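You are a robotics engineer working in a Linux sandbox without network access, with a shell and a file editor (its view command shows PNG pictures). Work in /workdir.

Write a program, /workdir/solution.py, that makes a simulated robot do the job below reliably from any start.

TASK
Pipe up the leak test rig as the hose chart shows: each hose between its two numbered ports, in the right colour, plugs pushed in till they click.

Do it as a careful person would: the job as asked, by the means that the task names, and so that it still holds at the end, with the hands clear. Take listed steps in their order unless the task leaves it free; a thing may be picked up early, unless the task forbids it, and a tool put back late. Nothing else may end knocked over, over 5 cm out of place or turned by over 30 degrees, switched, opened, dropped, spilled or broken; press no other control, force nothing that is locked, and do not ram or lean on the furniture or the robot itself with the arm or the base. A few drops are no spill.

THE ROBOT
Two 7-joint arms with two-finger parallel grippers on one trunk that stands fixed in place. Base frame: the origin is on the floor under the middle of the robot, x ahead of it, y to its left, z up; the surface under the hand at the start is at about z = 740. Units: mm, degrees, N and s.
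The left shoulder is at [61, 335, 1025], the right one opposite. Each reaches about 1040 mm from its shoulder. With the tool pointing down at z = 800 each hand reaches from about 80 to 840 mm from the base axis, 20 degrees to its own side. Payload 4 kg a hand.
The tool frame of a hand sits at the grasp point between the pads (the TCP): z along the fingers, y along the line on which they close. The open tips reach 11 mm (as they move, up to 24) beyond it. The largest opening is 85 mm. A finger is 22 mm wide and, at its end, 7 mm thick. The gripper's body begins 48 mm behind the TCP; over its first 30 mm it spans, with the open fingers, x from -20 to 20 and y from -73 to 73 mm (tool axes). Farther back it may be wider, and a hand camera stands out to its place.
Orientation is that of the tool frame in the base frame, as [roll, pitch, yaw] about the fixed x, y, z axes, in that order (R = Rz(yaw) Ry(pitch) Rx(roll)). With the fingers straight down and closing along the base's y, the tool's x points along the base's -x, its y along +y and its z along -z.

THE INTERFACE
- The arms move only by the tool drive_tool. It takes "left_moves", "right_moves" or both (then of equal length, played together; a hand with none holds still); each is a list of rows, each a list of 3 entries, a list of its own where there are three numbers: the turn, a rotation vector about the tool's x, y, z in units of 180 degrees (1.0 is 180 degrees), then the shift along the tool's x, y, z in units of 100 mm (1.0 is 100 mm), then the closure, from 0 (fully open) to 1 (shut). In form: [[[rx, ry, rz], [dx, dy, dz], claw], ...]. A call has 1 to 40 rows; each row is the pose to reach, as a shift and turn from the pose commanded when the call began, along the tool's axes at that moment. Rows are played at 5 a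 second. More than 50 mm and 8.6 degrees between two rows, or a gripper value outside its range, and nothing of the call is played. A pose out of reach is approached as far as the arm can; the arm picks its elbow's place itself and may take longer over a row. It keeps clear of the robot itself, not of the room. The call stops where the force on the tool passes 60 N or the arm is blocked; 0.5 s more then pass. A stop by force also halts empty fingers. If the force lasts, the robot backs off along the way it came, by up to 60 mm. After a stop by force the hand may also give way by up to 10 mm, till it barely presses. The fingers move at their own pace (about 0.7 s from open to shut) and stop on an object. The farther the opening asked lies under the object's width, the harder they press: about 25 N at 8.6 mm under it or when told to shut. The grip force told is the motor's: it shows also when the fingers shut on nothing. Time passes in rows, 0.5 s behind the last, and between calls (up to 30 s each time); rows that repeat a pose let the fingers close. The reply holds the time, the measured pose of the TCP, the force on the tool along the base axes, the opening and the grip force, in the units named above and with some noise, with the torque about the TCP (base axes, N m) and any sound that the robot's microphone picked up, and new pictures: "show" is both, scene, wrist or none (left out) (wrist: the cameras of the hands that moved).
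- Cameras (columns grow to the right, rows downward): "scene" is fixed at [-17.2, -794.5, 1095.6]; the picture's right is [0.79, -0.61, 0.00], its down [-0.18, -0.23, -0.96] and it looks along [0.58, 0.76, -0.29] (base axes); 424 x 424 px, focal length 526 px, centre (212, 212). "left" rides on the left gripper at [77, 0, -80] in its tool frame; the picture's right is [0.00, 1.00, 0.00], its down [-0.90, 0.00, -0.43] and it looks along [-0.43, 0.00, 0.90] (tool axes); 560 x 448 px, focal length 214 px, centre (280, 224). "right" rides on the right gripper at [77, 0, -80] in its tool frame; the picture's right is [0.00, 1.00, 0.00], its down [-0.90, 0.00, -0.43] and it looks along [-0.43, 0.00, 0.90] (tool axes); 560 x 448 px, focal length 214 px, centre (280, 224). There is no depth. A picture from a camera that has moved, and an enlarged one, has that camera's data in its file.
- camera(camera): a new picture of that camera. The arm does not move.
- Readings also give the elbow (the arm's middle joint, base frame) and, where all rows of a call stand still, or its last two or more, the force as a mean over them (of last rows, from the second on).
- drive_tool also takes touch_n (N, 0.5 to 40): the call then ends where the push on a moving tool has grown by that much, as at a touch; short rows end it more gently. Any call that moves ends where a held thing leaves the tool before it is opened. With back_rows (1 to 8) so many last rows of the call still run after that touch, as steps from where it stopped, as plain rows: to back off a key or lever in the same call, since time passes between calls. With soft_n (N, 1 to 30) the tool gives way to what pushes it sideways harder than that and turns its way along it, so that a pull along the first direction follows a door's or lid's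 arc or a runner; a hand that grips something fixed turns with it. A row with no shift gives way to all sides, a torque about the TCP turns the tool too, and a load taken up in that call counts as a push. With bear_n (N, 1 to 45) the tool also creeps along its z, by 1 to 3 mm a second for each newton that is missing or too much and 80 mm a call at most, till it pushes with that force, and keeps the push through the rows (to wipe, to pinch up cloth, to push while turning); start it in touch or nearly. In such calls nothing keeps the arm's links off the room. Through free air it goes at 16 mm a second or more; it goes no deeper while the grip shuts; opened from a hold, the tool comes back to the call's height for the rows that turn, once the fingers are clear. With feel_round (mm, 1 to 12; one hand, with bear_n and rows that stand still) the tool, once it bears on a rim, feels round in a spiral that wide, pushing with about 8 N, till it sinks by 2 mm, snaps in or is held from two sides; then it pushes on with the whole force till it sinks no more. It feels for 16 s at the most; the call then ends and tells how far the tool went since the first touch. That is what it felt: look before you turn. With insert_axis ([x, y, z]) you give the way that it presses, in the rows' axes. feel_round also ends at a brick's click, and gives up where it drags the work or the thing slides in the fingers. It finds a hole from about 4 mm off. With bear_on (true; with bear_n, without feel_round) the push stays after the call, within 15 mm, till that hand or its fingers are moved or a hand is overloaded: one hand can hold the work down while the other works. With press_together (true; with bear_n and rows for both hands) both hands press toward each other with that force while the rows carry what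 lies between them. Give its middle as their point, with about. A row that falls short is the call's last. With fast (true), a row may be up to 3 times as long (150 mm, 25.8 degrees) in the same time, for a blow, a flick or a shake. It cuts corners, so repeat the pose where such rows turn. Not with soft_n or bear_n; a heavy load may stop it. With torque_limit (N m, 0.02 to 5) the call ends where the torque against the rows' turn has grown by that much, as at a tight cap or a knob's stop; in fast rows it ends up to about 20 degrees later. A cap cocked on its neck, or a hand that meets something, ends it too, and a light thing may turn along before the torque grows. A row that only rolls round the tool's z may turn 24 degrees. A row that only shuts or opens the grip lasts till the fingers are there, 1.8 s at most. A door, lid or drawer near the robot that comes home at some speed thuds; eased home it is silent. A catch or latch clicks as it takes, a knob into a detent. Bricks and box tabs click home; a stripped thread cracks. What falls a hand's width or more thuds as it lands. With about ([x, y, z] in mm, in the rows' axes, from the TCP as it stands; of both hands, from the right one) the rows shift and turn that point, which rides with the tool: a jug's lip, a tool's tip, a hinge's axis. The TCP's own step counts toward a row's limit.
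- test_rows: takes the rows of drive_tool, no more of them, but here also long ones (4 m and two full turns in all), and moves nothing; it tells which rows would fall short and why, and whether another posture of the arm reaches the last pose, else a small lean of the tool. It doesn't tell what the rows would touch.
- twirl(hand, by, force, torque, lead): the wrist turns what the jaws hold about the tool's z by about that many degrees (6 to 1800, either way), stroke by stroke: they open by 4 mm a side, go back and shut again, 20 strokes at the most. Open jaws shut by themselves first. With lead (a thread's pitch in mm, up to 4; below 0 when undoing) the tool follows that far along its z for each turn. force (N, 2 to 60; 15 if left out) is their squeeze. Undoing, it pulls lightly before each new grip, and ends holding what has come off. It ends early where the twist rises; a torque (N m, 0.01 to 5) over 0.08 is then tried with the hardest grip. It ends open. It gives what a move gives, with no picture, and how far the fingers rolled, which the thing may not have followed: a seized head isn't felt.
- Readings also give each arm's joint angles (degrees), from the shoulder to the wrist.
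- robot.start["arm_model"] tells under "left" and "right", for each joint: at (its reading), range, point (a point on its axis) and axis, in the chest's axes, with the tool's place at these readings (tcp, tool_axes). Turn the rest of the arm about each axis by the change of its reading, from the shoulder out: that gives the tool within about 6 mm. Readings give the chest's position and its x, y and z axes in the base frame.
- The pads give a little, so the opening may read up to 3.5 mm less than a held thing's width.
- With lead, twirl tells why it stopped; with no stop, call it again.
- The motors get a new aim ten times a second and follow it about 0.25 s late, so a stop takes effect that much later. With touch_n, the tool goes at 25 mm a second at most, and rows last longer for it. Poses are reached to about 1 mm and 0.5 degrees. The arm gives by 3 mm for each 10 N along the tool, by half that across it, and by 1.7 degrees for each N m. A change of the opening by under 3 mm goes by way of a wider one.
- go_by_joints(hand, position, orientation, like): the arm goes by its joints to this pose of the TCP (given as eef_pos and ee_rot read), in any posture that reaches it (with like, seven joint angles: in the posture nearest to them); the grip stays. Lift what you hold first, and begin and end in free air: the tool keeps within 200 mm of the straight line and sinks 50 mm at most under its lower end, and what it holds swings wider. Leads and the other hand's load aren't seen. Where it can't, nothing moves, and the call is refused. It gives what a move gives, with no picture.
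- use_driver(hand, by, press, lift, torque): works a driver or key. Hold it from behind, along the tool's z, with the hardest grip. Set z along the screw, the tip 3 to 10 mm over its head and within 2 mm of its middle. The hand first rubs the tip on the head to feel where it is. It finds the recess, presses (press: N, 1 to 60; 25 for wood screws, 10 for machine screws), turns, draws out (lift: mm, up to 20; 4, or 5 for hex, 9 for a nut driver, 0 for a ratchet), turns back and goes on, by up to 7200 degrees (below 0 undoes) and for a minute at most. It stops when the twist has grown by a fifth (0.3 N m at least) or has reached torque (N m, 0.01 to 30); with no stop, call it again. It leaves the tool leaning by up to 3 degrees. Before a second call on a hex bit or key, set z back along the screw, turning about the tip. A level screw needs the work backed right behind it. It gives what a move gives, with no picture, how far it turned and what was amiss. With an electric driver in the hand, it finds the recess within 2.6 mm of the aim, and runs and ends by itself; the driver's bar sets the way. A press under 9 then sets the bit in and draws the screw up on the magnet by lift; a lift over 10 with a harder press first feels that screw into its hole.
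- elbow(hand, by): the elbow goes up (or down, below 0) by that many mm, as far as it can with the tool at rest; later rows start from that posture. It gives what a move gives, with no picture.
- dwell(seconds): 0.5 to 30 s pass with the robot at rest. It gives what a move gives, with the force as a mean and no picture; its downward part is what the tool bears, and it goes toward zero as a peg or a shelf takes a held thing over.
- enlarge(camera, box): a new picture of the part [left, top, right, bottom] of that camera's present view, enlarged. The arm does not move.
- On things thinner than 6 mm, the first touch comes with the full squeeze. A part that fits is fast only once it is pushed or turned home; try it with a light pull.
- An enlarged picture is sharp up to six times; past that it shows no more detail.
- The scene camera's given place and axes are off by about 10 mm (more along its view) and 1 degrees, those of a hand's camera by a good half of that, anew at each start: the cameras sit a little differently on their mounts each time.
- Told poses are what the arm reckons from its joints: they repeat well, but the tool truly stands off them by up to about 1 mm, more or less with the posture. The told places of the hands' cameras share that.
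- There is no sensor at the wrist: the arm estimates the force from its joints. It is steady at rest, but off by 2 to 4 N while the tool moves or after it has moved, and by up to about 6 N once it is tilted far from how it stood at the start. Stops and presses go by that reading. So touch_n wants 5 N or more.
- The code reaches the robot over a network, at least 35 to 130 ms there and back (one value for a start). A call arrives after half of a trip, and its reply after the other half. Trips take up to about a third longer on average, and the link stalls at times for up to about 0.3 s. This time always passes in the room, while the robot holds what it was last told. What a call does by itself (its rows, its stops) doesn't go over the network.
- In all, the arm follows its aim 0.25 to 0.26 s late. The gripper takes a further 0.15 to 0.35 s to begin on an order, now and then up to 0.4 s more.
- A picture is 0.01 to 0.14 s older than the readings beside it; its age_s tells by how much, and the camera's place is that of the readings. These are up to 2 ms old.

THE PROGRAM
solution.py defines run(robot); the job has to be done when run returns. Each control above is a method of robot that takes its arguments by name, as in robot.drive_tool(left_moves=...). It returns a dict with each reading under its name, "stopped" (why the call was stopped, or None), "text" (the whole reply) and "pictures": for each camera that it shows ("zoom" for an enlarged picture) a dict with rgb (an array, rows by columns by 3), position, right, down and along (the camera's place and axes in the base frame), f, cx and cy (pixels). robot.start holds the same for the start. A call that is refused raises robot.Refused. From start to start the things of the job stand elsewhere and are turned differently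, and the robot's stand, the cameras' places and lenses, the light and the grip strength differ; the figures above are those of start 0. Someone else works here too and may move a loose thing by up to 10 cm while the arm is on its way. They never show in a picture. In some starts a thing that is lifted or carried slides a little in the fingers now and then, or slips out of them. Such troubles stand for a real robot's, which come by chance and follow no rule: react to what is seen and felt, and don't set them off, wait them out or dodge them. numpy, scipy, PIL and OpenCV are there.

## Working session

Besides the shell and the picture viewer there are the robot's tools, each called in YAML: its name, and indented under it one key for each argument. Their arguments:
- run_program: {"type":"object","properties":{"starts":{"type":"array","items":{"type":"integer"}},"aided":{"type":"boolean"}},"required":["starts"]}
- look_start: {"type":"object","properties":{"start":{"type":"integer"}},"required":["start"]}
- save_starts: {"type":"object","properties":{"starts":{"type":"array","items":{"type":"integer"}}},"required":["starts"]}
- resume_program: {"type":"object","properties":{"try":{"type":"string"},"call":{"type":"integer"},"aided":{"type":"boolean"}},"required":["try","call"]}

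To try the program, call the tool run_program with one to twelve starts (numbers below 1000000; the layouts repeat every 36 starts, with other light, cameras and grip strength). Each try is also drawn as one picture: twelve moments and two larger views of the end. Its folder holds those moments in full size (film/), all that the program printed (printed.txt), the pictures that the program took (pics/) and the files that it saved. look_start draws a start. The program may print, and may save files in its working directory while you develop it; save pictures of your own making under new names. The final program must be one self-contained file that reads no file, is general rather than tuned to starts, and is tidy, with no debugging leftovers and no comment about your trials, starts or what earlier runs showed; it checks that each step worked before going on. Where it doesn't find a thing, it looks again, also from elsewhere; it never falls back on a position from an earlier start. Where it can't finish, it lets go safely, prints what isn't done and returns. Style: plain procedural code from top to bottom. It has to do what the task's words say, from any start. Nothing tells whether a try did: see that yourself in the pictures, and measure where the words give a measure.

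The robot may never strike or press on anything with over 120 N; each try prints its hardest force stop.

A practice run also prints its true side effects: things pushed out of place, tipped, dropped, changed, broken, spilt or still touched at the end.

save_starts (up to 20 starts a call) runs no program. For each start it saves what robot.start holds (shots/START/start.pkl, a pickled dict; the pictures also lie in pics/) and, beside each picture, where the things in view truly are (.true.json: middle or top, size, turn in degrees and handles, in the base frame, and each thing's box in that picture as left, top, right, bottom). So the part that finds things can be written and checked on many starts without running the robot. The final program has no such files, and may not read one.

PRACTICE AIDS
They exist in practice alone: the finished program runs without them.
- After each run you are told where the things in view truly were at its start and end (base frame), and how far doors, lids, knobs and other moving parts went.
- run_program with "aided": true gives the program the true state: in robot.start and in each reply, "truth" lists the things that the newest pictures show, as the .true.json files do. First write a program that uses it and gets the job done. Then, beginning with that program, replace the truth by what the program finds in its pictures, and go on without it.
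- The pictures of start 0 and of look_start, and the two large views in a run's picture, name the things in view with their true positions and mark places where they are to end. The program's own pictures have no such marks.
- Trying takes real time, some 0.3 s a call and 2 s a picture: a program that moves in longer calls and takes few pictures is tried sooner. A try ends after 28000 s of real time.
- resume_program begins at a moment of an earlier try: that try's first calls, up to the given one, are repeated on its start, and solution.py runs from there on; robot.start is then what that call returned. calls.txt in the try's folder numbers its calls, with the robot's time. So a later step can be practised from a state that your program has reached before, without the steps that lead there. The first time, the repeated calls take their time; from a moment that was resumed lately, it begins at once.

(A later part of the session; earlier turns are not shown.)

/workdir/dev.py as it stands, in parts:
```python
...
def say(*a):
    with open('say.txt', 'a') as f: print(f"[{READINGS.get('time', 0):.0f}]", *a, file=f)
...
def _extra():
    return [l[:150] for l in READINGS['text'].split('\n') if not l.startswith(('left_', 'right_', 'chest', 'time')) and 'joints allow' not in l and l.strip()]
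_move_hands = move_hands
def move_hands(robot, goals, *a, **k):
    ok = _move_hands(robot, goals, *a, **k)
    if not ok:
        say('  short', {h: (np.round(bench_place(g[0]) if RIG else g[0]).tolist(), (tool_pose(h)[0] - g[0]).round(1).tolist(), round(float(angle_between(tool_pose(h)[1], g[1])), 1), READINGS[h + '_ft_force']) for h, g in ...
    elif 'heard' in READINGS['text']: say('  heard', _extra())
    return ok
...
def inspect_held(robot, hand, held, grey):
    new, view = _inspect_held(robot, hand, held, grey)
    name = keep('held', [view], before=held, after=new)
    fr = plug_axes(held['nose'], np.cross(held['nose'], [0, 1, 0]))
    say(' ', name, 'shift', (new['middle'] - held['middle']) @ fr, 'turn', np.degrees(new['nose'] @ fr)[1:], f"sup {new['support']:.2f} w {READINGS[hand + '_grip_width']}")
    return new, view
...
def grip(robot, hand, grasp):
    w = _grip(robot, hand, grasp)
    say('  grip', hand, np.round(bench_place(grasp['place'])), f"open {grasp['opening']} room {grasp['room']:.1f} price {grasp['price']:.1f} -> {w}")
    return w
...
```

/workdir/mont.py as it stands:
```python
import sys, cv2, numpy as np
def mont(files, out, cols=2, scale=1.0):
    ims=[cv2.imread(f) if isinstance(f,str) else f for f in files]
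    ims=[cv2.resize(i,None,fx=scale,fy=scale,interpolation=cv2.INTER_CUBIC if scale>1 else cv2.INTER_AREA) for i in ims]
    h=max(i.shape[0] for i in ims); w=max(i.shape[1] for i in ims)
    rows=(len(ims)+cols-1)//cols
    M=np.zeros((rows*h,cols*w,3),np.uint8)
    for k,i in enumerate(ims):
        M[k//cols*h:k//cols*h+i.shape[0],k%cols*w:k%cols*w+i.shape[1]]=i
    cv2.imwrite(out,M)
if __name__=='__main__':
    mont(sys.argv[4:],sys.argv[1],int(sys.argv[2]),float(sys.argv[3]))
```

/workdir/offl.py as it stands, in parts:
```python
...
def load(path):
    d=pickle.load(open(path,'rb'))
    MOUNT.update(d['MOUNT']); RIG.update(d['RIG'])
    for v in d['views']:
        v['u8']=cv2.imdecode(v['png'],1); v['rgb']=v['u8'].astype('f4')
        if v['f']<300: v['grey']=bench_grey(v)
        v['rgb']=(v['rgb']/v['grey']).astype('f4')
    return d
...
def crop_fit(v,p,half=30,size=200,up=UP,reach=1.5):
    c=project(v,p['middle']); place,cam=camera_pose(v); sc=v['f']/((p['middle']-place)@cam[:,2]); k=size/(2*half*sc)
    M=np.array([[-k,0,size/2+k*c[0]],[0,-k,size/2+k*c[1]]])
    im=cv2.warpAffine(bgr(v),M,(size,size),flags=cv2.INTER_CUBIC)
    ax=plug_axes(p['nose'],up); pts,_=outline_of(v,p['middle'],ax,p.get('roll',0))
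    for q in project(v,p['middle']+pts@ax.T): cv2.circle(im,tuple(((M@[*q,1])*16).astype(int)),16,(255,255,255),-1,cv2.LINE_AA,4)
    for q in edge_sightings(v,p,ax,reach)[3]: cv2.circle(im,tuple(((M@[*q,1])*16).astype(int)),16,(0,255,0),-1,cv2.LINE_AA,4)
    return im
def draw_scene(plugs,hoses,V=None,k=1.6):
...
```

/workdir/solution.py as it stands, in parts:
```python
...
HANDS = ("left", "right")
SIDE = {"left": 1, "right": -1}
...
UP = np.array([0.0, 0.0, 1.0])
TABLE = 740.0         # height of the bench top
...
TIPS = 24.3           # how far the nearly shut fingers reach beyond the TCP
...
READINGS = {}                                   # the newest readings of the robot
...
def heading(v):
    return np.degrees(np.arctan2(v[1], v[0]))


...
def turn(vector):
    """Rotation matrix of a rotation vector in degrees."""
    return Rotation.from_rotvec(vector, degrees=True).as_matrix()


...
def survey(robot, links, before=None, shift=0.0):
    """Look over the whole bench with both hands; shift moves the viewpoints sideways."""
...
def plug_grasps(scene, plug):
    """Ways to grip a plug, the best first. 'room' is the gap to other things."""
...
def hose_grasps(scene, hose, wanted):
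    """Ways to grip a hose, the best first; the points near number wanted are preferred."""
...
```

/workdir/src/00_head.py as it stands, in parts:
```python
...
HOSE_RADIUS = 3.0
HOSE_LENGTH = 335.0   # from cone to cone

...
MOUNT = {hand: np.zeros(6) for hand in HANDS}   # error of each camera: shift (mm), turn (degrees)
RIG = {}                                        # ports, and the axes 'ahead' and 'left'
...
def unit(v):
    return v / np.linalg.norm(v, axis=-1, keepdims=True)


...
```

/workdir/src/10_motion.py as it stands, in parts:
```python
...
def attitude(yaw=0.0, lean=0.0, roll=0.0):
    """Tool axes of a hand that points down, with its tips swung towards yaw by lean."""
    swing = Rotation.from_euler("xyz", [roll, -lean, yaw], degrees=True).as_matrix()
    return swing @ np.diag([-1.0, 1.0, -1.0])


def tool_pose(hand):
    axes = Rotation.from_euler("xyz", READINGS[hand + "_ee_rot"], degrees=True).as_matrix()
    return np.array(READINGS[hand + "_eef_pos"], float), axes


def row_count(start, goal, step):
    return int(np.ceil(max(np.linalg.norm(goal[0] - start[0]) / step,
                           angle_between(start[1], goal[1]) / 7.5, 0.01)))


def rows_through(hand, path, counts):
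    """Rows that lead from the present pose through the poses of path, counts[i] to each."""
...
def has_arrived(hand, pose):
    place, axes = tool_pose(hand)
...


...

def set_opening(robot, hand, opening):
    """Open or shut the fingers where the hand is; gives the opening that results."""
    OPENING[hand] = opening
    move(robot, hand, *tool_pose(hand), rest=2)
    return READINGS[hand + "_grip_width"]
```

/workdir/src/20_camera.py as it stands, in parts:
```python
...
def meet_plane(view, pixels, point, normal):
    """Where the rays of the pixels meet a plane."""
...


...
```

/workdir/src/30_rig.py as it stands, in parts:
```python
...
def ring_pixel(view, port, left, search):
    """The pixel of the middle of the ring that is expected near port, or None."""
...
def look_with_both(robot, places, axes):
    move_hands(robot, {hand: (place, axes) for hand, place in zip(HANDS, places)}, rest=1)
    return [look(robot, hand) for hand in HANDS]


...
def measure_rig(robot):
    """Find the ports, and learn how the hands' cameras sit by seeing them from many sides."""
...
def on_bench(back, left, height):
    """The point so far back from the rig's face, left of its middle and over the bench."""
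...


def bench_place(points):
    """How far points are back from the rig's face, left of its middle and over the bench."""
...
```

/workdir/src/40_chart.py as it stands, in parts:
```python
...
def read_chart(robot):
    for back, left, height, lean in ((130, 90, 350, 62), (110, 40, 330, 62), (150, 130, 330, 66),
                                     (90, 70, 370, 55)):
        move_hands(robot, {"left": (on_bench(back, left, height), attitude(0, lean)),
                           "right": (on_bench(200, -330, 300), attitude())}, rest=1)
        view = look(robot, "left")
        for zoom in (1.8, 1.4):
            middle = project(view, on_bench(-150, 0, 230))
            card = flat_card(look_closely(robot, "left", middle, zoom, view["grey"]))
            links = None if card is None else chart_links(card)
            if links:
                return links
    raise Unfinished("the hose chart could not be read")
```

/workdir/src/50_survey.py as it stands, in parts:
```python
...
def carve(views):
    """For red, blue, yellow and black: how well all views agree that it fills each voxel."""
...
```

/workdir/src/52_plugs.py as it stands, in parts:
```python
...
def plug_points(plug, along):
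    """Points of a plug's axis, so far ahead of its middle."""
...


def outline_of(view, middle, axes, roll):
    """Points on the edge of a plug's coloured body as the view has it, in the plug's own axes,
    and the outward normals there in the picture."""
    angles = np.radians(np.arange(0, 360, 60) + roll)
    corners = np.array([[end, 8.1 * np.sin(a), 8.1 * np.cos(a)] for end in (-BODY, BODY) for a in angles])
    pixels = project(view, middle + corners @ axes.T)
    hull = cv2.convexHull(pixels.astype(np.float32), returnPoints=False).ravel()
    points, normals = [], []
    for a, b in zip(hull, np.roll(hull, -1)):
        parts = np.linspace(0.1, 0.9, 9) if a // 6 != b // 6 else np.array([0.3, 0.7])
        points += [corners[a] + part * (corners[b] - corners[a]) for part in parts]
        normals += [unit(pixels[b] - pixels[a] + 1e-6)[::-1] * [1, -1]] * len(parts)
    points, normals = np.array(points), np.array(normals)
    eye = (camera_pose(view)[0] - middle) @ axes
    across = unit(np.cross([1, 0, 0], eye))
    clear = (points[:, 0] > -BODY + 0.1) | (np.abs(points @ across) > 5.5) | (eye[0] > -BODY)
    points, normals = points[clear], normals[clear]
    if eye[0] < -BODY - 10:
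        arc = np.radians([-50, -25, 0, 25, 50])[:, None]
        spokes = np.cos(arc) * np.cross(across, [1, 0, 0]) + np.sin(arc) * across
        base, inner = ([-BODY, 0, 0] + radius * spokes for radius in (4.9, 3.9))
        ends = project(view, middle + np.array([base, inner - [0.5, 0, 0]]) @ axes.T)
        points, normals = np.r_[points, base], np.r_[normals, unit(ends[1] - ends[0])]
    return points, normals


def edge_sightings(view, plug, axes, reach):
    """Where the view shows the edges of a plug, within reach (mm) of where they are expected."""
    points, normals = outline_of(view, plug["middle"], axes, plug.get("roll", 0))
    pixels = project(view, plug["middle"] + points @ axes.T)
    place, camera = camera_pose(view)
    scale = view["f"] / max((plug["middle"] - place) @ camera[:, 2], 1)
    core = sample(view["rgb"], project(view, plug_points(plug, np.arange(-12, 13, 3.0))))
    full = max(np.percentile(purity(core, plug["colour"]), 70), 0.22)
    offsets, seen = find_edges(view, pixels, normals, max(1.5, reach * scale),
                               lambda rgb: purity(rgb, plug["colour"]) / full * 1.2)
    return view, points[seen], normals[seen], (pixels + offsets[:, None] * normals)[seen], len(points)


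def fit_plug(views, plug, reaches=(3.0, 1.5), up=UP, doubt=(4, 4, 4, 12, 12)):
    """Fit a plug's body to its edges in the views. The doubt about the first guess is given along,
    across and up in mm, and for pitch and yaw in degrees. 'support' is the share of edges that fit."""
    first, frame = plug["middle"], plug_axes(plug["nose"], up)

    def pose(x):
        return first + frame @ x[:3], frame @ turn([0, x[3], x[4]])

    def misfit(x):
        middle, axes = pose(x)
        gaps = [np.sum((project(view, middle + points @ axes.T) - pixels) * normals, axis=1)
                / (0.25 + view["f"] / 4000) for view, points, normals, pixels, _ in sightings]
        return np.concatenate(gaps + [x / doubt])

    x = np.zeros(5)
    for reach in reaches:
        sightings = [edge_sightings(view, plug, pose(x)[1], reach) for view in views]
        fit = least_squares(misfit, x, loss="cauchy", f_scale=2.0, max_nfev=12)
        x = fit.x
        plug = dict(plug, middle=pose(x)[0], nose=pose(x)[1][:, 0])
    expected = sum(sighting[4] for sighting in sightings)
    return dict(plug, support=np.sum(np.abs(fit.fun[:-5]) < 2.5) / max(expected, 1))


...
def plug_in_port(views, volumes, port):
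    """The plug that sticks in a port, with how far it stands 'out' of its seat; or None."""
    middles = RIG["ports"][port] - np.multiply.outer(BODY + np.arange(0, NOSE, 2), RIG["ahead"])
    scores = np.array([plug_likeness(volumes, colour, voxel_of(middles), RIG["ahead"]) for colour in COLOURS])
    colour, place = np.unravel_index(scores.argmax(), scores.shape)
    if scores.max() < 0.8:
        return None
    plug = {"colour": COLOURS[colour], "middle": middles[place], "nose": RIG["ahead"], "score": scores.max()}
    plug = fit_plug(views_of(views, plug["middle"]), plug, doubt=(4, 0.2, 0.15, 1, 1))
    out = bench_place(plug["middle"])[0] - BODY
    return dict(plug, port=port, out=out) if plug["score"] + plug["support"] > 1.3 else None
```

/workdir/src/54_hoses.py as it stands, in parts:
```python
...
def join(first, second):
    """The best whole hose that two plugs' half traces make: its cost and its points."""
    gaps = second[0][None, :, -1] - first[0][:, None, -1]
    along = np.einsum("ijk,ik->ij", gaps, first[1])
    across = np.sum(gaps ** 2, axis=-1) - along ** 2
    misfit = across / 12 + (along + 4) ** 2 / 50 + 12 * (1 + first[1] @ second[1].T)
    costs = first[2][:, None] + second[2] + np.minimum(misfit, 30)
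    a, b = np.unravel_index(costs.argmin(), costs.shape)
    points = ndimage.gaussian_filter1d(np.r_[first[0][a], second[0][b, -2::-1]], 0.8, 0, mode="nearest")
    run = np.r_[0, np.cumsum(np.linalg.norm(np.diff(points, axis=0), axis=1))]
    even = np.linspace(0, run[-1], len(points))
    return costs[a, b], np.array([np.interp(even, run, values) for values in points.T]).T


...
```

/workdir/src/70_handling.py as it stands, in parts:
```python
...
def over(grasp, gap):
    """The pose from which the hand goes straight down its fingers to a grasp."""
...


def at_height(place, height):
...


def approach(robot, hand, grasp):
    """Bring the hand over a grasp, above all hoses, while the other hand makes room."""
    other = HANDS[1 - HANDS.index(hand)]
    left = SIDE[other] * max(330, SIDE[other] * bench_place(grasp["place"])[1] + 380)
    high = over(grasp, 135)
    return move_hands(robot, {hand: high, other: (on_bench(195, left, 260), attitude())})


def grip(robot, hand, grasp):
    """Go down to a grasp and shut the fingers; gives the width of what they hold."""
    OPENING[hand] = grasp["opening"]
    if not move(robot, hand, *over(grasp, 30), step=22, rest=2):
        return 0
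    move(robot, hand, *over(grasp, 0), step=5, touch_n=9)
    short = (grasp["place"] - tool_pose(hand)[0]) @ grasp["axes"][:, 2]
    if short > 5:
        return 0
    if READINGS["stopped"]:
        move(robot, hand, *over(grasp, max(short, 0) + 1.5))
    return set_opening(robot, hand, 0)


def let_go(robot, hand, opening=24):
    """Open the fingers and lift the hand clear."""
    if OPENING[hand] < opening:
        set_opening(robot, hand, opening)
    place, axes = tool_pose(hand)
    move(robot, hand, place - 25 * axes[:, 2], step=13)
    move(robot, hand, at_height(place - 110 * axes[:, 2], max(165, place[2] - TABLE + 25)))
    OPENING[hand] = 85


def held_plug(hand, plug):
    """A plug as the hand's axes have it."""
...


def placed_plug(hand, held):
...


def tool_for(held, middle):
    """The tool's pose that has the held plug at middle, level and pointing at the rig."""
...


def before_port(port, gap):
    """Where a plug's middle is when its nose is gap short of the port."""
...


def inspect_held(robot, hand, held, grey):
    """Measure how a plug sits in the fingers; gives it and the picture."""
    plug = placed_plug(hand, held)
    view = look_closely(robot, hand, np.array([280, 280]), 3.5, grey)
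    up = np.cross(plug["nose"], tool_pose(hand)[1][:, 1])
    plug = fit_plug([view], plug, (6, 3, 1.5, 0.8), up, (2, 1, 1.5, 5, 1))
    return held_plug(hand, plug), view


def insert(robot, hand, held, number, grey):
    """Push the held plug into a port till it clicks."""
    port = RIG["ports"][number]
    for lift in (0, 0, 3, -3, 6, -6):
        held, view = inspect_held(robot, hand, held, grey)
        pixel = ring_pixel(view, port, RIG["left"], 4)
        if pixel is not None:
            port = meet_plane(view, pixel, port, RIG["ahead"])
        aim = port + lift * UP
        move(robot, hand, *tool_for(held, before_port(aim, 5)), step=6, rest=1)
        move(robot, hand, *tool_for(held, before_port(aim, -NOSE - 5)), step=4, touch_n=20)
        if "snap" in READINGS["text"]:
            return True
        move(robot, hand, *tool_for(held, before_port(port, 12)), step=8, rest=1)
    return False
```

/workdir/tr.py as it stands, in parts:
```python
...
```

```bash
cd /workdir && cat runs/009_start32/say.txt | cut -c1-260; cd runs/009_start32; python ../../mont.py ../../v/a.png 5 0.8 $(ls 0*.png)
```

```text
[32] 001_scene plugs 16 seated [] real 69 cpu 9
[32]       r(123,-367,9 y-1 p2 1.54/0.85) r(122,-321,9 y1 p2 1.46/0.79) c11 m47
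[32]       r(101,-219,8 y10 p1 1.41/0.86) r(93,-264,8 y10 p1 1.39/0.83) c12 m46
[32]       r(110,-74,8 y-15 p1 1.33/0.86) r(98,-30,8 y-15 p0 1.29/0.82) c11 m46
[32]       b(164,-160,9 y-3 p0 1.56/0.75) b(161,-114,9 y-3 p1 1.54/0.77) c10 m50
[32]       b(74,76,9 y-3 p0 1.45/0.81) b(77,30,8 y-3 p2 1.47/0.75) c14 m47
[32]       b(104,224,9 y-10 p1 1.44/0.79) b(96,269,9 y-10 p1 1.43/0.80) c13 m47
[32]       y(91,380,8 y-19 p2 1.24/0.70) y(105,336,9 y-18 p-0 1.17/0.76) c12 m42
[32]       y(149,126,9 y-21 p0 1.24/0.66) y(132,168,9 y-22 p0 1.23/0.62) c14 m42
[46]   grip left [278. 276.  25.] open 19 room 7.0 price 0.0 -> 5.3
[52]   short {'left': ([378.0, 264.0, 28.0], [20.3, 0.1, 54.7], 0.1, [-0.2, 0.1, 0.3])} ['left hand out of reach, approached as far as the arm can: row 2 (row 2: joint 4 at its end (1 is at the shoulder); short by 9.0 mm and 0.0 degrees)']
[63]   grip left [311. 214.  25.] open 19 room 7.5 price 0.0 -> 5.6
[78]   grip left [257.  64.  26.] open 19 room 6.6 price 0.0 -> 5.3
[94] 010_scene plugs 15 seated [] real 194 cpu 14
[94]       b(202,108,9 y5 p1 1.49/0.74) b(200,13,9 y-5 p2 1.52/0.63) c10 m27
[94]       y(249,129,9 y-29 p1 1.44/0.77) y(212,260,9 y5 p-1 1.53/0.57) c29 m41
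[94]       y(90,380,8 y-21 p2 1.19/0.72) y(100,341,9 y-18 p0 1.16/0.71) c13 m41
[105]   grip left [ 98. 383.  27.] open 26 room 5.2 price 0.0 -> 13.9
[115]   014_held shift [0.2 0.2 1.3] turn [ 1.2 -0.1] sup 0.48 w 13.9
[118]   short {'left': ([19.0, 331.0, 49.0], [-5.5, 0.5, 0.6], 0.5, [-11.9, 3.9, 4.0])} ['heard: snap']
[118] inserted True
[121]   short {'left': ([31.0, 331.0, 74.0], [6.1, -0.5, -0.1], 0.0, [0.1, -1.1, -0.8])} []
[130] 015_scene plugs 15 seated [1] real 260 cpu 19
[130]       y#1(out-0.2 1.28/0.80) y(54,226,9 y-29 p3 1.28/0.68) c16 m32
[142]   grip left [ 62. 230.  28.] open 26 room 19.8 price 0.0 -> 13.9
[146]   016_held shift [-0.7 -0.1  0.7] turn [ 1.  -1.7] sup 0.55 w 13.9
[149]   short {'left': ([19.0, 242.0, 50.0], [-18.8, -0.3, 0.6], 0.5, [-1.6, 0.1, 1.0])} ["stopped in row 5 (left hand): the force on the tool changed by as much as was asked; the commanded pose now lies on the row's line, as far along as th"]
[150]   017_held shift [ 1.  -0.3 -0.8] turn [0.  0.4] sup 0.52 w 13.9
[153]   short {'left': ([19.0, 242.0, 50.0], [-5.2, 0.1, 1.1], 0.4, [-14.1, 1.7, 4.1])} ['heard: snap']
[153] inserted True
[156]   short {'left': ([32.0, 242.0, 75.0], [6.3, 0.2, -0.9], 0.0, [0.9, -0.3, -0.4])} []
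[165] 018_scene plugs 15 seated [1, 3] real 319 cpu 24
[165]       y#1(out1.0 1.32/0.86) y#3(out1.5 1.50/0.94) c16 m58
[177]   grip left [220. 257.  29.] open 26 room 9.7 price 0.0 -> 13.9
[187]   022_held shift [ 0.5 -0.7 -0.2] turn [0.9 3.1] sup 0.48 w 13.9
[190]   short {'left': ([19.0, 289.0, 51.0], [-5.6, 0.1, 1.2], 0.6, [-12.6, 0.8, 3.8])} ['heard: snap']
[190] inserted True
[203] 023_scene plugs 15 seated [1, 2, 3] real 390 cpu 29
[203]       y#2(out2.0 1.45/0.86) y(237,138,11 y-92 p6 1.33/0.88) c11 m22
[216]   grip left [237. 148.  29.] open 26 room 15.0 price 0.0 -> 14.8
[223]   024_held shift [-2.2 -0.2 -1.5] turn [ 2.2 -2.9] sup 0.48 w 14.5
[226]   short {'left': ([18.0, 200.0, 53.0], [-17.6, 0.6, 0.5], 0.6, [-1.2, 1.0, 0.0])} ["stopped in row 6 (left hand): the force on the tool changed by as much as was asked; the commanded pose now lies on the row's line, as far along as th"]
[227]   025_held shift [-0.8 -0.5  0.3] turn [-0.4  0.4] sup 0.52 w 13.9
[231]   short {'left': ([17.0, 200.0, 52.0], [-18.5, -0.5, 0.4], 0.6, [-2.6, 0.1, 1.9])} ["stopped in row 6 (left hand): the force on the tool changed by as much as was asked; the commanded pose now lies on the row's line, as far along as th"]
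[232]   026_held shift [-1.   0.4  1. ] turn [ 0.1 -0.4] sup 0.45 w 13.9
[235]   short {'left': ([16.0, 200.0, 54.0], [-7.0, 0.5, -0.5], 1.0, [-16.2, 4.2, 2.8])} ['heard: snap']
[235] inserted True
[238]   short {'left': ([30.0, 200.0, 78.0], [6.2, 0.1, 0.8], 1.0, [0.7, 0.6, -2.1])} []
[248] 027_scene plugs 15 seated [1, 2, 3, 4] real 479 cpu 35
[248]       y#2(out2.3 1.46/0.89) y#4(out-0.0 1.45/0.74) c14 m42
```

View /workdir/v/a.png

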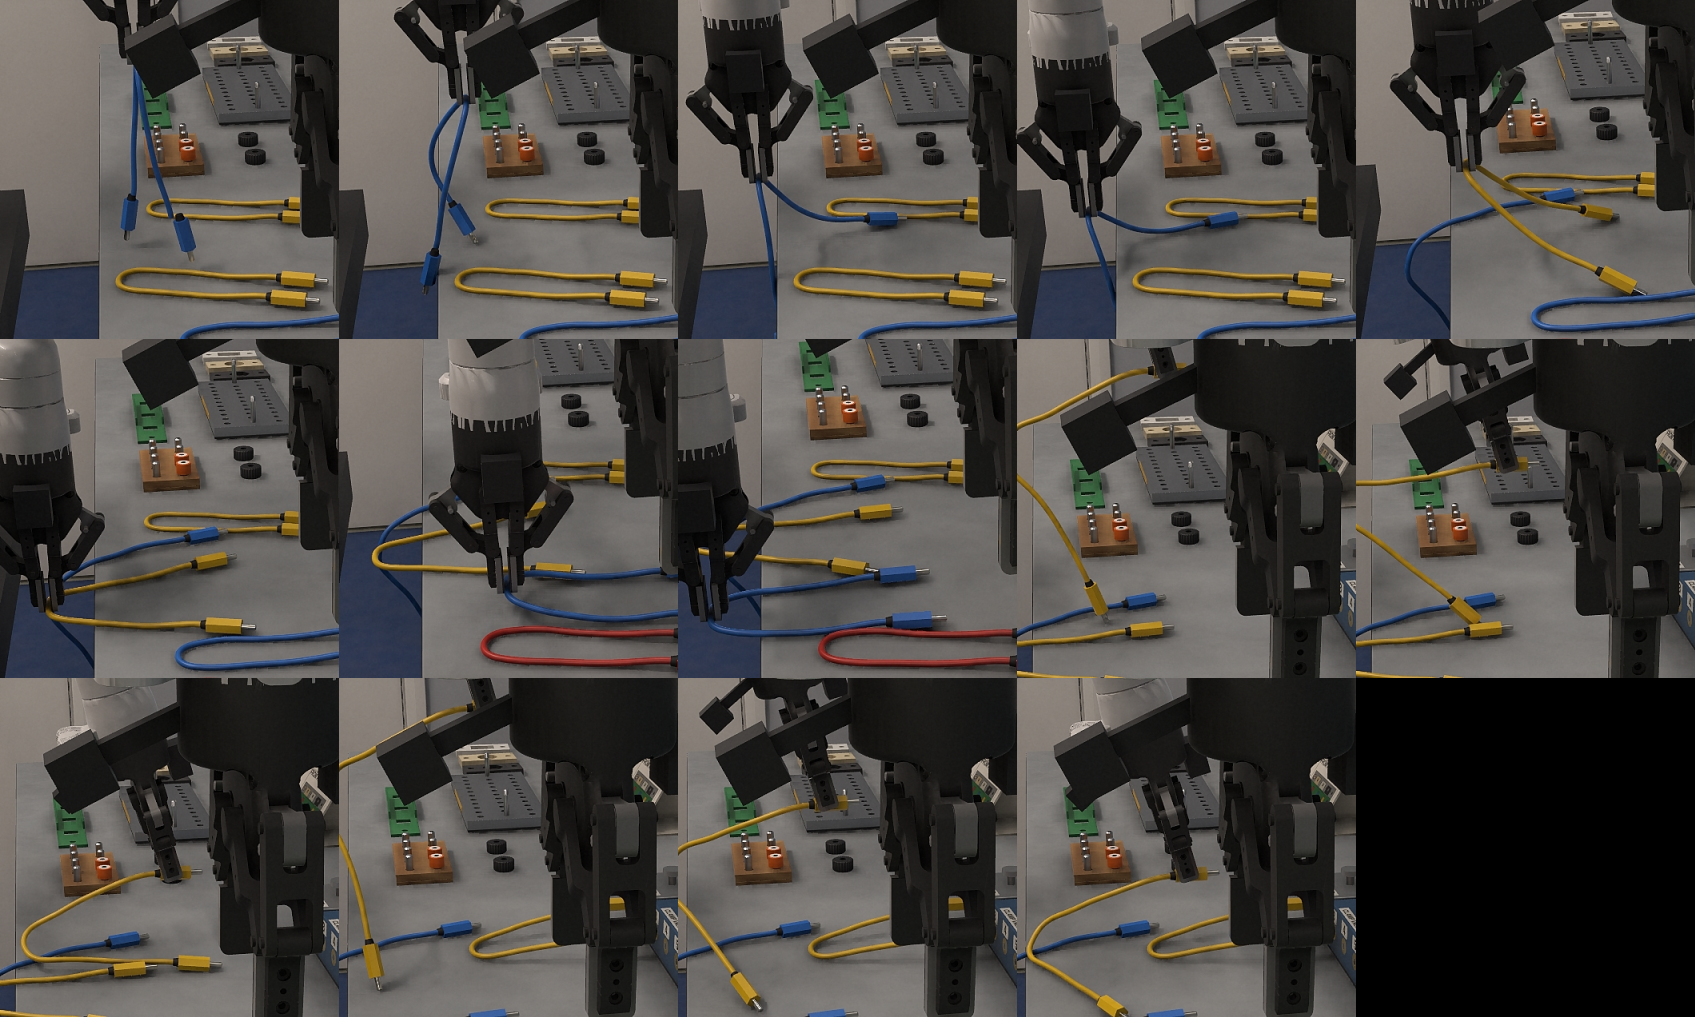

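```bash
cd /workdir
cat >> offl.py <<'E'
def held_view(f,size=420):
    d=load(f); v=d['views'][0]; place,axes=v['tool']
    out=[]
    p=dict(d['after'],middle=place+axes@d['after']['middle'],nose=axes@d['after']['nose'])
    return d,v,p,crop_fit(v,p,32,size,np.cross(p['nose'],axes[:,1]),0.8)
E
cat > t1.py <<'E'
from tr import *
ims=[]
for f in sorted(glob.glob('runs/009_start32/*held.pkl')):
    d,v,p,im=held_view(f); ims.append(im)
    port=RIG['ports'][np.argmin(np.abs(RIG['ports'][:,1]-p['middle'][1]))]
    px=ring_pixel(v,port,RIG['left'],4)
    print(f[-12:],d['before']['middle'],d['after']['middle'],d['after']['nose'],None if px is None else meet_plane(v,px,port,RIG['ahead'])-port, 'tool',v['tool'][0]-port)
print(MOUNT)
d=load('runs/009_start32/027_scene.pkl'); sc=d['scene']
ims.append(cv2.resize(draw_scene(sc['plugs'],sc['hoses'],carve(d['views']),1.0)[:,100:540],(420,420)))
for h in sc['hoses']: print(h['colour'],bench_place(h['points'])[0].max().round(), bench_place(h['points'])[2][::4].round())
mont(ims,'v/a.png',4)
E
python t1.py
```

```text
014_held.pkl [-2.78 -0.4  20.81] [-3.33 -0.25 19.62] [-0.96  0.02  0.26] [ 0.   -0.59  0.8 ] tool [-50.5    0.99  19.94]
016_held.pkl [-2.26 -0.4  21.03] [-1.79 -0.46 20.2 ] [-0.96  0.02  0.29] [ 0.   -0.42  0.63] tool [-50.47   0.65  19.74]
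017_held.pkl [-1.79 -0.46 20.2 ] [-2.48 -0.73 21.29] [-0.96  0.02  0.29] [ 0.   -0.72  0.32] tool [-49.07   0.85  18.54]
022_held.pkl [-2.77  0.49 21.31] [-3.17 -0.18 21.57] [-0.98  0.01  0.2 ] [ 0.   -0.37  0.71] tool [-50.63  -1.14  19.94]
024_held.pkl [-2.41  0.27 21.95] [ 0.1   0.09 22.82] [-0.95  0.04  0.3 ] [ 0.   -0.28  0.64] tool [-50.4   -0.85  21.14]
025_held.pkl [ 0.1   0.09 22.82] [ 0.73 -0.48 22.32] [-0.95  0.03  0.3 ] None tool [-47.4   -0.05  22.34]
026_held.pkl [ 0.73 -0.48 22.32] [ 1.44 -0.07 21.06] [-0.95  0.03  0.3 ] [ 0.   -0.31  0.43] tool [-47.3    0.65  21.34]
{'left': array([-1.96,  2.62,  0.35,  0.22,  0.09, -0.23]), 'right': array([-4.92, -2.9 , -3.91,  0.16,  0.24, -0.56])}
red 305.0 [8. 6. 5. 4. 4. 5. 7. 6. 6. 4. 2. 2. 4. 5. 5. 6. 7. 8.]
red 278.0 [8. 7. 5. 4. 4. 4. 3. 3. 2. 2. 2. 5. 6. 6. 7. 7. 7. 8.]
red 284.0 [ 8.  8.  5.  5.  5.  5.  4.  4.  4.  6.  7.  7.  4.  2.  3.  7. 10.  8.]
blue 344.0 [9. 9. 5. 5. 5. 5. 5. 5. 5. 6. 6. 7. 5. 3. 3. 4. 7. 8.]
blue 379.0 [8. 8. 5. 5. 5. 5. 5. 5. 5. 5. 6. 7. 6. 5. 6. 6. 7. 8.]
yellow 195.0 [31. 27. 24. 21. 18. 15. 12.  9.  5.  4.  7. 11. 14. 18. 21. 25. 28. 30.]
yellow 195.0 [31. 28. 25. 21. 19. 19. 16. 13. 10.  9. 11. 13. 15. 17. 21. 26. 31. 32.]
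```

View /workdir/v/a.png

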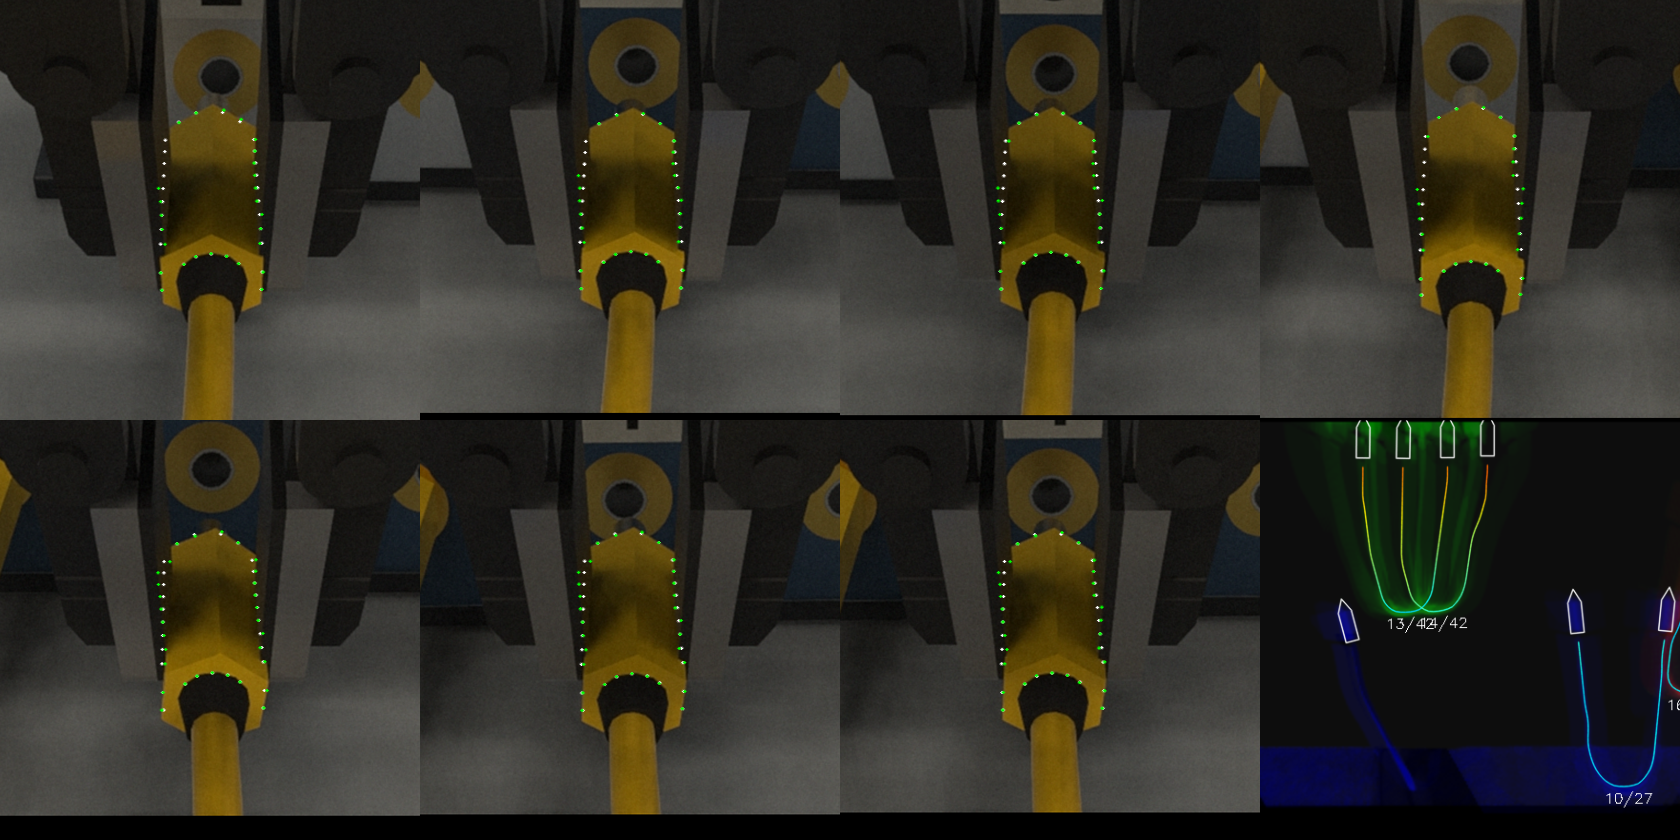

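```bash
cd /workdir && python - <<'E'
p='src/52_plugs.py'; s=open(p).read()
s=s.replace('''def outline_of(view, middle, axes, roll):''','''def outline_of(view, plug, axes):''')
s=s.replace('''    angles = np.radians(np.arange(0, 360, 60) + roll)
''','''    middle, angles = plug["middle"], np.radians(np.arange(0, 360, 60) + plug.get("roll", 0))
''')
s=s.replace('''        parts = np.linspace(0.1, 0.9, 9) if a // 6 != b // 6 else np.array([0.3, 0.7])
''','''        if "roll" in plug:
            parts = np.array([0.9, 0.93, 0.96]) if a // 6 != b // 6 else np.linspace(0.15, 0.85, 7)
            parts = 1 - parts if a // 6 > b // 6 else parts
        else:
            parts = np.linspace(0.1, 0.9, 9) if a // 6 != b // 6 else np.array([0.3, 0.7])
''')
s=s.replace('outline_of(view, plug["middle"], axes, plug.get("roll", 0))','outline_of(view, plug, axes)')
open(p,'w').write(s)
p='offl.py'; s=open(p).read()
s=s.replace("outline_of(v,p['middle'],ax,p.get('roll',0))","outline_of(v,p,ax)")
open(p,'w').write(s)
p='src/00_head.py'; s=open(p).read()
s=s.replace("HOSE_LENGTH = 335.0","HOSE_LENGTH = 343.0")
open(p,'w').write(s)
p='src/54_hoses.py'; s=open(p).read()
s=s.replace("(along + 4) ** 2 / 50","along ** 2 / 50")
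open(p,'w').write(s)
E
cat > t1.py <<'E'
from tr import *
ims=[]
def refit(d,**kw):
    v=d['views'][0]; place,axes=v['tool']; h=d['before']
    n=unit(h['nose']*[1,0,1])
    p=dict(h,middle=place+axes@(h['middle']*[1,0,1]),nose=axes@n,roll=0); up=np.cross(p['nose'],axes[:,1])
    p=fit_plug([v],p,(6,3,1.5,0.8),up,(3,1,3,8,0.2))
    tip=(plug_points(p,30)-place)@axes; 
    return p,up,(p['middle']-place)@axes,p['nose']@axes,tip
for f in sorted(glob.glob('runs/009_start32/*held.pkl')):
    d=load(f); p,up,m,n,tip=refit(d)
    u=np.array([-np.sin(np.radians(15)),0,-np.cos(np.radians(15))]); b=d['before']
    print(f[-12:],'prior',b['middle'],'fit',m,'pitch',np.degrees(np.arctan2(n[2],-n[0])).round(1),'tip up prior/old/new',round((b['middle']+30*b['nose'])@u,1),round((d['after']['middle']+30*d['after']['nose'])@u,1),round(tip@u,1),round(p['support'],2))
    ims.append(crop_fit(d['views'][0],p,22,480,up,0.8))
mont(ims,'v/a.png',4)
E
python t1.py
```

```text
014_held.pkl prior [-2.78 -0.4  20.81] fit [-2.86 -0.55 18.91] pitch 15.1 tip up prior/old/new -19.5 -18.2 -17.6 0.83
016_held.pkl prior [-2.26 -0.4  21.03] fit [-1.87 -0.57 20.29] pitch 16.9 tip up prior/old/new -19.9 -20.1 -20.1 0.88
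017_held.pkl prior [-1.79 -0.46 20.2 ] fit [-1.82 -0.83 20.51] pitch 17.0 tip up prior/old/new -20.1 -20.8 -20.4 0.8
022_held.pkl prior [-2.77  0.49 21.31] fit [-2.51 -0.28 20.77] pitch 12.1 tip up prior/old/new -19.8 -18.3 -17.9 0.9
024_held.pkl prior [-2.41  0.27 21.95] fit [ 0.42 -0.25 22.46] pitch 17.9 tip up prior/old/new -20.4 -23.4 -23.3 0.61
025_held.pkl prior [ 0.1   0.09 22.82] fit [ 1.07 -0.65 21.92] pitch 17.5 tip up prior/old/new -23.4 -22.9 -22.7 0.68
026_held.pkl prior [ 0.73 -0.48 22.32] fit [ 1.19 -0.28 21.38] pitch 17.5 tip up prior/old/new -22.9 -22.1 -22.3 0.78
```

View /workdir/v/a.png

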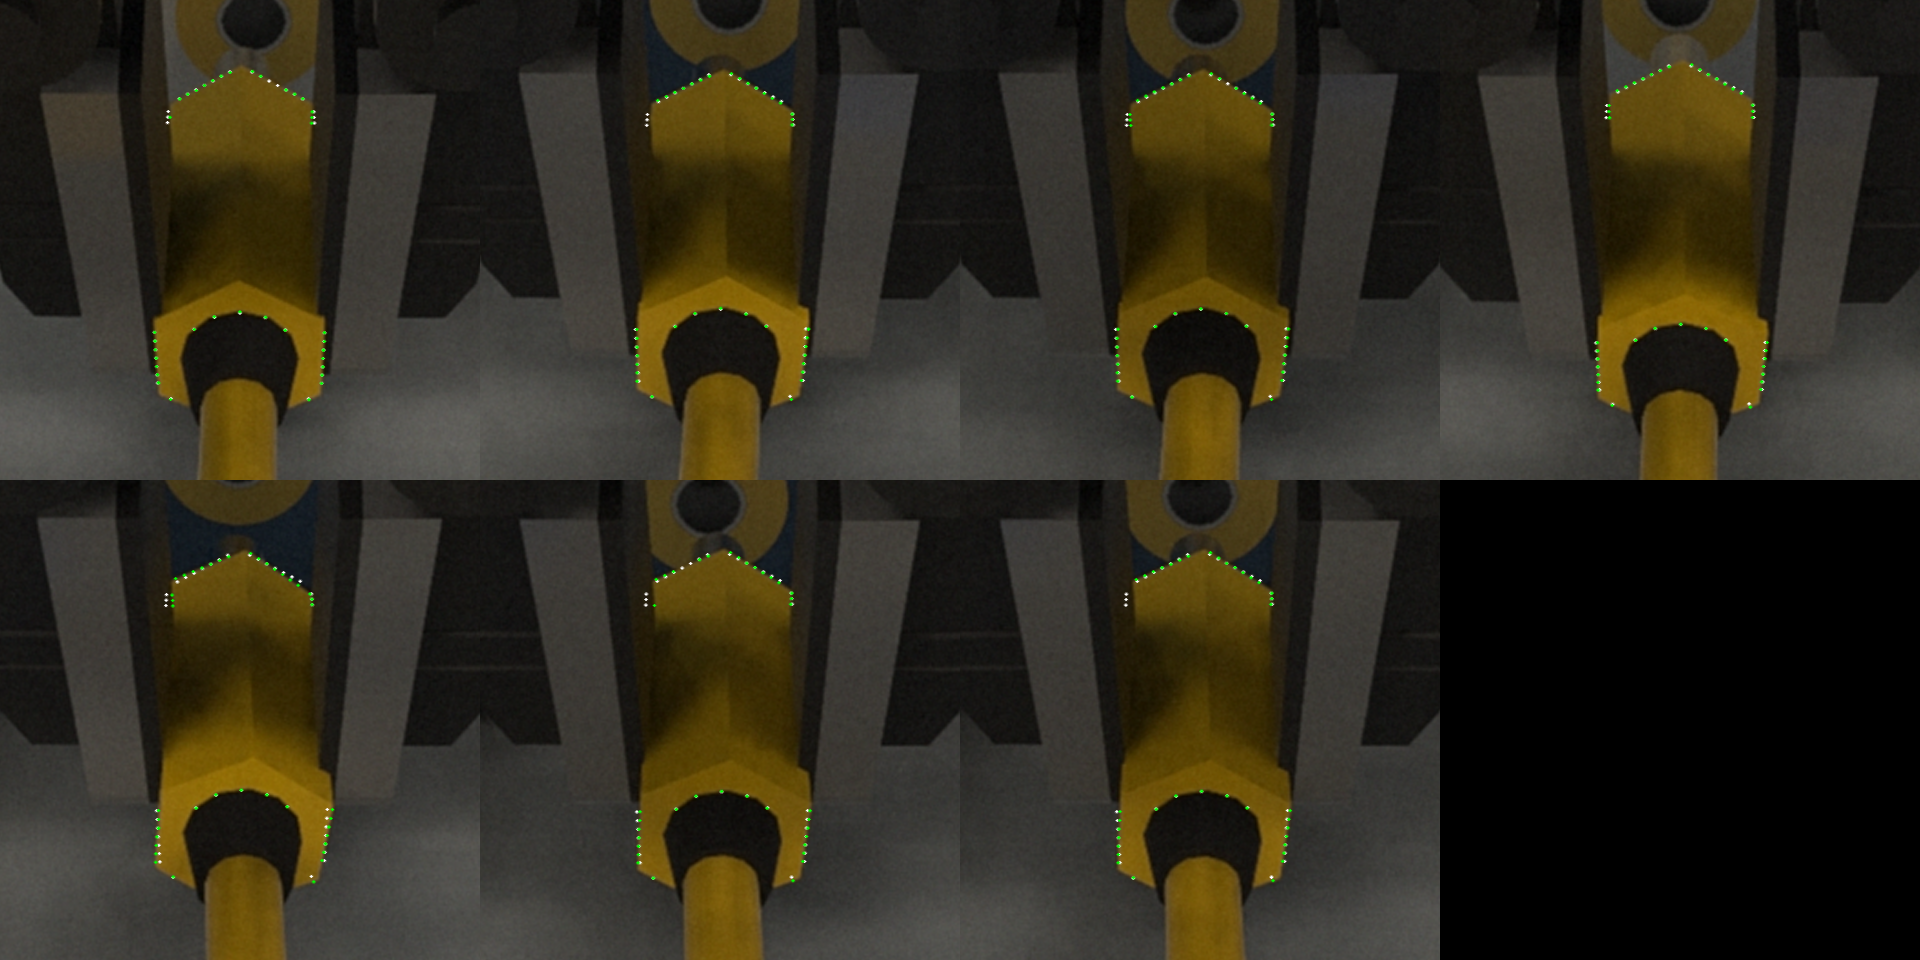

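```bash
cd /workdir && python - <<'E'
p='src/52_plugs.py'; s=open(p).read()
s=s.replace('''up=UP, doubt=(4, 4, 4, 12, 12)):
    """Fit a plug's body to its edges in the views. The doubt about the first guess is given along,
    across and up in mm, and for pitch and yaw in degrees.''','''up=UP, doubt=(4, 4, 4, 1, 12, 12)):
    """Fit a plug's body to its edges in the views. The doubt about the first guess is given along,
    across and up in mm, and for roll, pitch and yaw in degrees.''')
s=s.replace("frame @ turn([0, x[3], x[4]])","frame @ turn(x[3:])").replace("x = np.zeros(5)","x = np.zeros(6)").replace("fit.fun[:-5]","fit.fun[:-6]")
s=s.replace("doubt=(4, 0.2, 0.15, 1, 1)","doubt=(4, 0.2, 0.15, 5, 1, 1)")
open(p,'w').write(s)
p='src/70_handling.py'; s=open(p).read()
s=s.replace('''    plug = placed_plug(hand, held)
    view =''','''    plug = placed_plug(hand, dict(held, middle=held["middle"] * [1, 0, 1], nose=unit(held["nose"] * [1, 0, 1])))
    plug["roll"] = 30 * (READINGS[hand + "_grip_width"] > 15.3)
    view =''')
s=s.replace("(2, 1, 1.5, 5, 1))","(3, 1, 3, 10, 8, 0.2))")
open(p,'w').write(s)
p='src/10_motion.py'; s=open(p).read()
a=s.index('def move_hands'); b=s.index('def set_opening')
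s=s[:a]+'''def move_hands(robot, paths, step=48.0, rest=0, **options):
    """Move each hand through the poses of its path, together. True if all arrive."""
    legs = [zip([tool_pose(hand)] + path, path) for hand, path in paths.items()]
    counts = [max(row_count(*leg, step) for leg in together) for together in zip(*legs)]
    moves = {}
    for hand, path in paths.items():
        rows = rows_through(hand, path, counts)
        moves[hand + "_moves"] = (rows + rows[-1:] * rest)[:40]
    READINGS.update(robot.drive_tool(**moves, **options))
    if sum(counts) > 40 and not READINGS["stopped"]:
        passed = np.sum(np.cumsum(counts) <= 40)
        return move_hands(robot, {hand: path[passed:] for hand, path in paths.items()}, step, rest, **options)
    return not READINGS["stopped"] and all(has_arrived(hand, path[-1]) for hand, path in paths.items())


def move(robot, hand, *poses, **options):
    return move_hands(robot, {hand: list(poses)}, **options)


'''+s[b:]
s=s.replace("move(robot, hand, *tool_pose(hand), rest=2)","move(robot, hand, tool_pose(hand))")
s=s.replace("/ 7.5, 0.01)","/ 8.2, 0.01)")
open(p,'w').write(s)
p='src/30_rig.py'; s=open(p).read()
s=s.replace("{hand: (place, axes) for hand, place in zip(HANDS, places)}","{hand: [(place, axes)] for hand, place in zip(HANDS, places)}")
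open(p,'w').write(s)
p='src/40_chart.py'; s=open(p).read()
s=s.replace('''{"left": (on_bench(back, left, height), attitude(0, lean)),
                           "right": (on_bench(200, -330, 300), attitude())}''','''{"left": [(on_bench(back, left, height), attitude(0, lean))],
                           "right": [(on_bench(200, -330, 300), attitude())]}''')
open(p,'w').write(s)
p='src/70_handling.py'; s=open(p).read()
s=s.replace("move(robot, hand, *over(","move(robot, hand, over(").replace("move(robot, hand, *tool_for(","move(robot, hand, tool_for(")
s=s.replace("{hand: high, other: (on_bench(195, left, 260), attitude())}","{hand: [high], other: [(on_bench(195, left, 260), attitude())]}")
s=s.replace('''    move(robot, hand, place - 25 * axes[:, 2], step=13)
    move(robot, hand, at_height(place - 110 * axes[:, 2], max(165, place[2] - TABLE + 25)))
''','''    move(robot, hand, (place - 15 * axes[:, 2], axes), (place - 40 * axes[:, 2], axes),
         (at_height(place - 110 * axes[:, 2], max(165, place[2] - TABLE + 45)), axes))
''')
s=s.replace('''over(grasp, 30), step=22, rest=2)''','''over(grasp, 24), step=30, rest=1)''')
open(p,'w').write(s)
p='dev.py'; s=open(p).read()
s=s.replace("for h, g in goals.items()}, _extra())","for h, g in ((h, p[-1]) for h, p in goals.items())}, _extra())")
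open(p,'w').write(s)
E
cat > e7.py <<'E'

LINKS=[('yellow', 0, 2), ('yellow', 1, 3), ('blue', 4, 8), ('blue', 5, 7), ('blue', 6, 9), ('red', 10, 13), ('red', 11, 14), ('red', 12, 15)]
def run(robot):
    READINGS.update(robot.start)
    measure_rig(robot)
    links = LINKS
    scene = survey(robot, links)
    order = sorted(scene['hoses'], key=lambda h: -bench_place(h['points'])[1].mean())
    for k in (1, 3, 5):
        hose = order[k]
        lane = bench_place(hose['points'])[1].mean()
        hand = 'left' if lane > 0 else 'right'
        g = [g for g in hose_grasps(scene, hose, 34) if -180 < heading(-g['axes'][:, 0]) < 0][0]
        yaw = heading(-g['axes'][:, 0]); pt = g['place'] + (TIPS - 2.2) * g['axes'][:, 2]
        lean = 0
        if k == 3:
            lean = 30 * SIDE[hand]
            g['axes'] = attitude(yaw, lean); corner = g['axes'] @ [11 * np.sign(g['axes'][2, 0]) * -1, 0, TIPS]
            g['place'] = pt - 2.3 * UP - corner
        approach(robot, hand, g); w = grip(robot, hand, g)
        local = (pt - tool_pose(hand)[0]) @ tool_pose(hand)[1]
        def at(back, h, tilt):
            axes = turn(RIG['left'] * tilt) @ attitude(-90, lean)
            return on_bench(back, lane, h) - axes @ local, axes
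        b0 = bench_place(pt)[0]
        if k == 5:
            set_opening(robot, hand, 12)
            move(robot, hand, at(385, 3.2, 0), step=25)
        else:
            move(robot, hand, at(b0 + 5, 15, 0), at(385, 10, 18), step=25)
        say('pulled', k, 'from', b0)
        let_go(robot, hand)
    scene = survey(robot, links, scene)
    order = sorted(scene['hoses'], key=lambda h: -bench_place(h['points'])[1].mean())
    for hand, hose, number in (('left', order[0], 0), ('right', order[-1], 15)):
        plug = min(hose['plugs'], key=lambda p: plug_grasps(scene, p)[0]['price'])
        g = plug_grasps(scene, plug)[0]
        approach(robot, hand, g); grip(robot, hand, g)
        held = held_plug(hand, plug); P = RIG['ports'][number]; L = bench_place(P)[1]
        b0, l0, _ = bench_place(plug['middle'])
        move(robot, hand, tool_for(held, on_bench(max(b0, 60), l0, 70)), tool_for(held, on_bench(50, L, 70)), tool_for(held, before_port(P, 12)), step=30, rest=1)
        grey = scene['views'][HANDS.index(hand)]['grey']
        held, view = inspect_held(robot, hand, held, grey)
        px = ring_pixel(view, P, RIG['left'], 4)
        if px is not None:
            Q = meet_plane(view, px, P, RIG['ahead']); say('ring', Q - P); P = Q
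        def probe(dy, dz):
            aim = P + dy * RIG['left'] + dz * UP
            move(robot, hand, tool_for(held, before_port(P, 4)), tool_for(held, before_port(aim, 3)), step=8, rest=1)
            _move_hands(robot, {hand: [tool_for(held, before_port(aim, -6))]}, step=1.5, touch_n=6)
            tip = plug_points(placed_plug(hand, held), 30) - P
            say('   probe', dy, dz, 'tip', tip, READINGS[hand + '_ft_force'], bool(READINGS['stopped']))
            return tip[0] > 3.5
        mid = [0, 0]
        for ax in (1, 0):
            edges = []
            for sign in (1, -1):
                lo, hi = -0.5, 4.5
                for _ in range(3):
                    t = (lo + hi) / 2; o = list(mid); o[ax] = sign * t
                    if probe(*o): lo = t
                    else: hi = t
                edges.append(sign * (lo + hi) / 2)
            mid[ax] = sum(edges) / 2; say('EDGES', 'yz'[ax], edges, 'mid', mid[ax])
        move(robot, hand, tool_for(held, before_port(P, 12)), step=8, rest=1)
        inspect_held(robot, hand, held, grey)
        say('inserted', insert(robot, hand, held, number, grey))
        let_go(robot, hand)
    say('real', _time.time() - _T0)
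E
cat src/*.py dev.py e7.py > solution.py && python -c "import ast;ast.parse(open('solution.py').read())"
```

```text
(no output)
```

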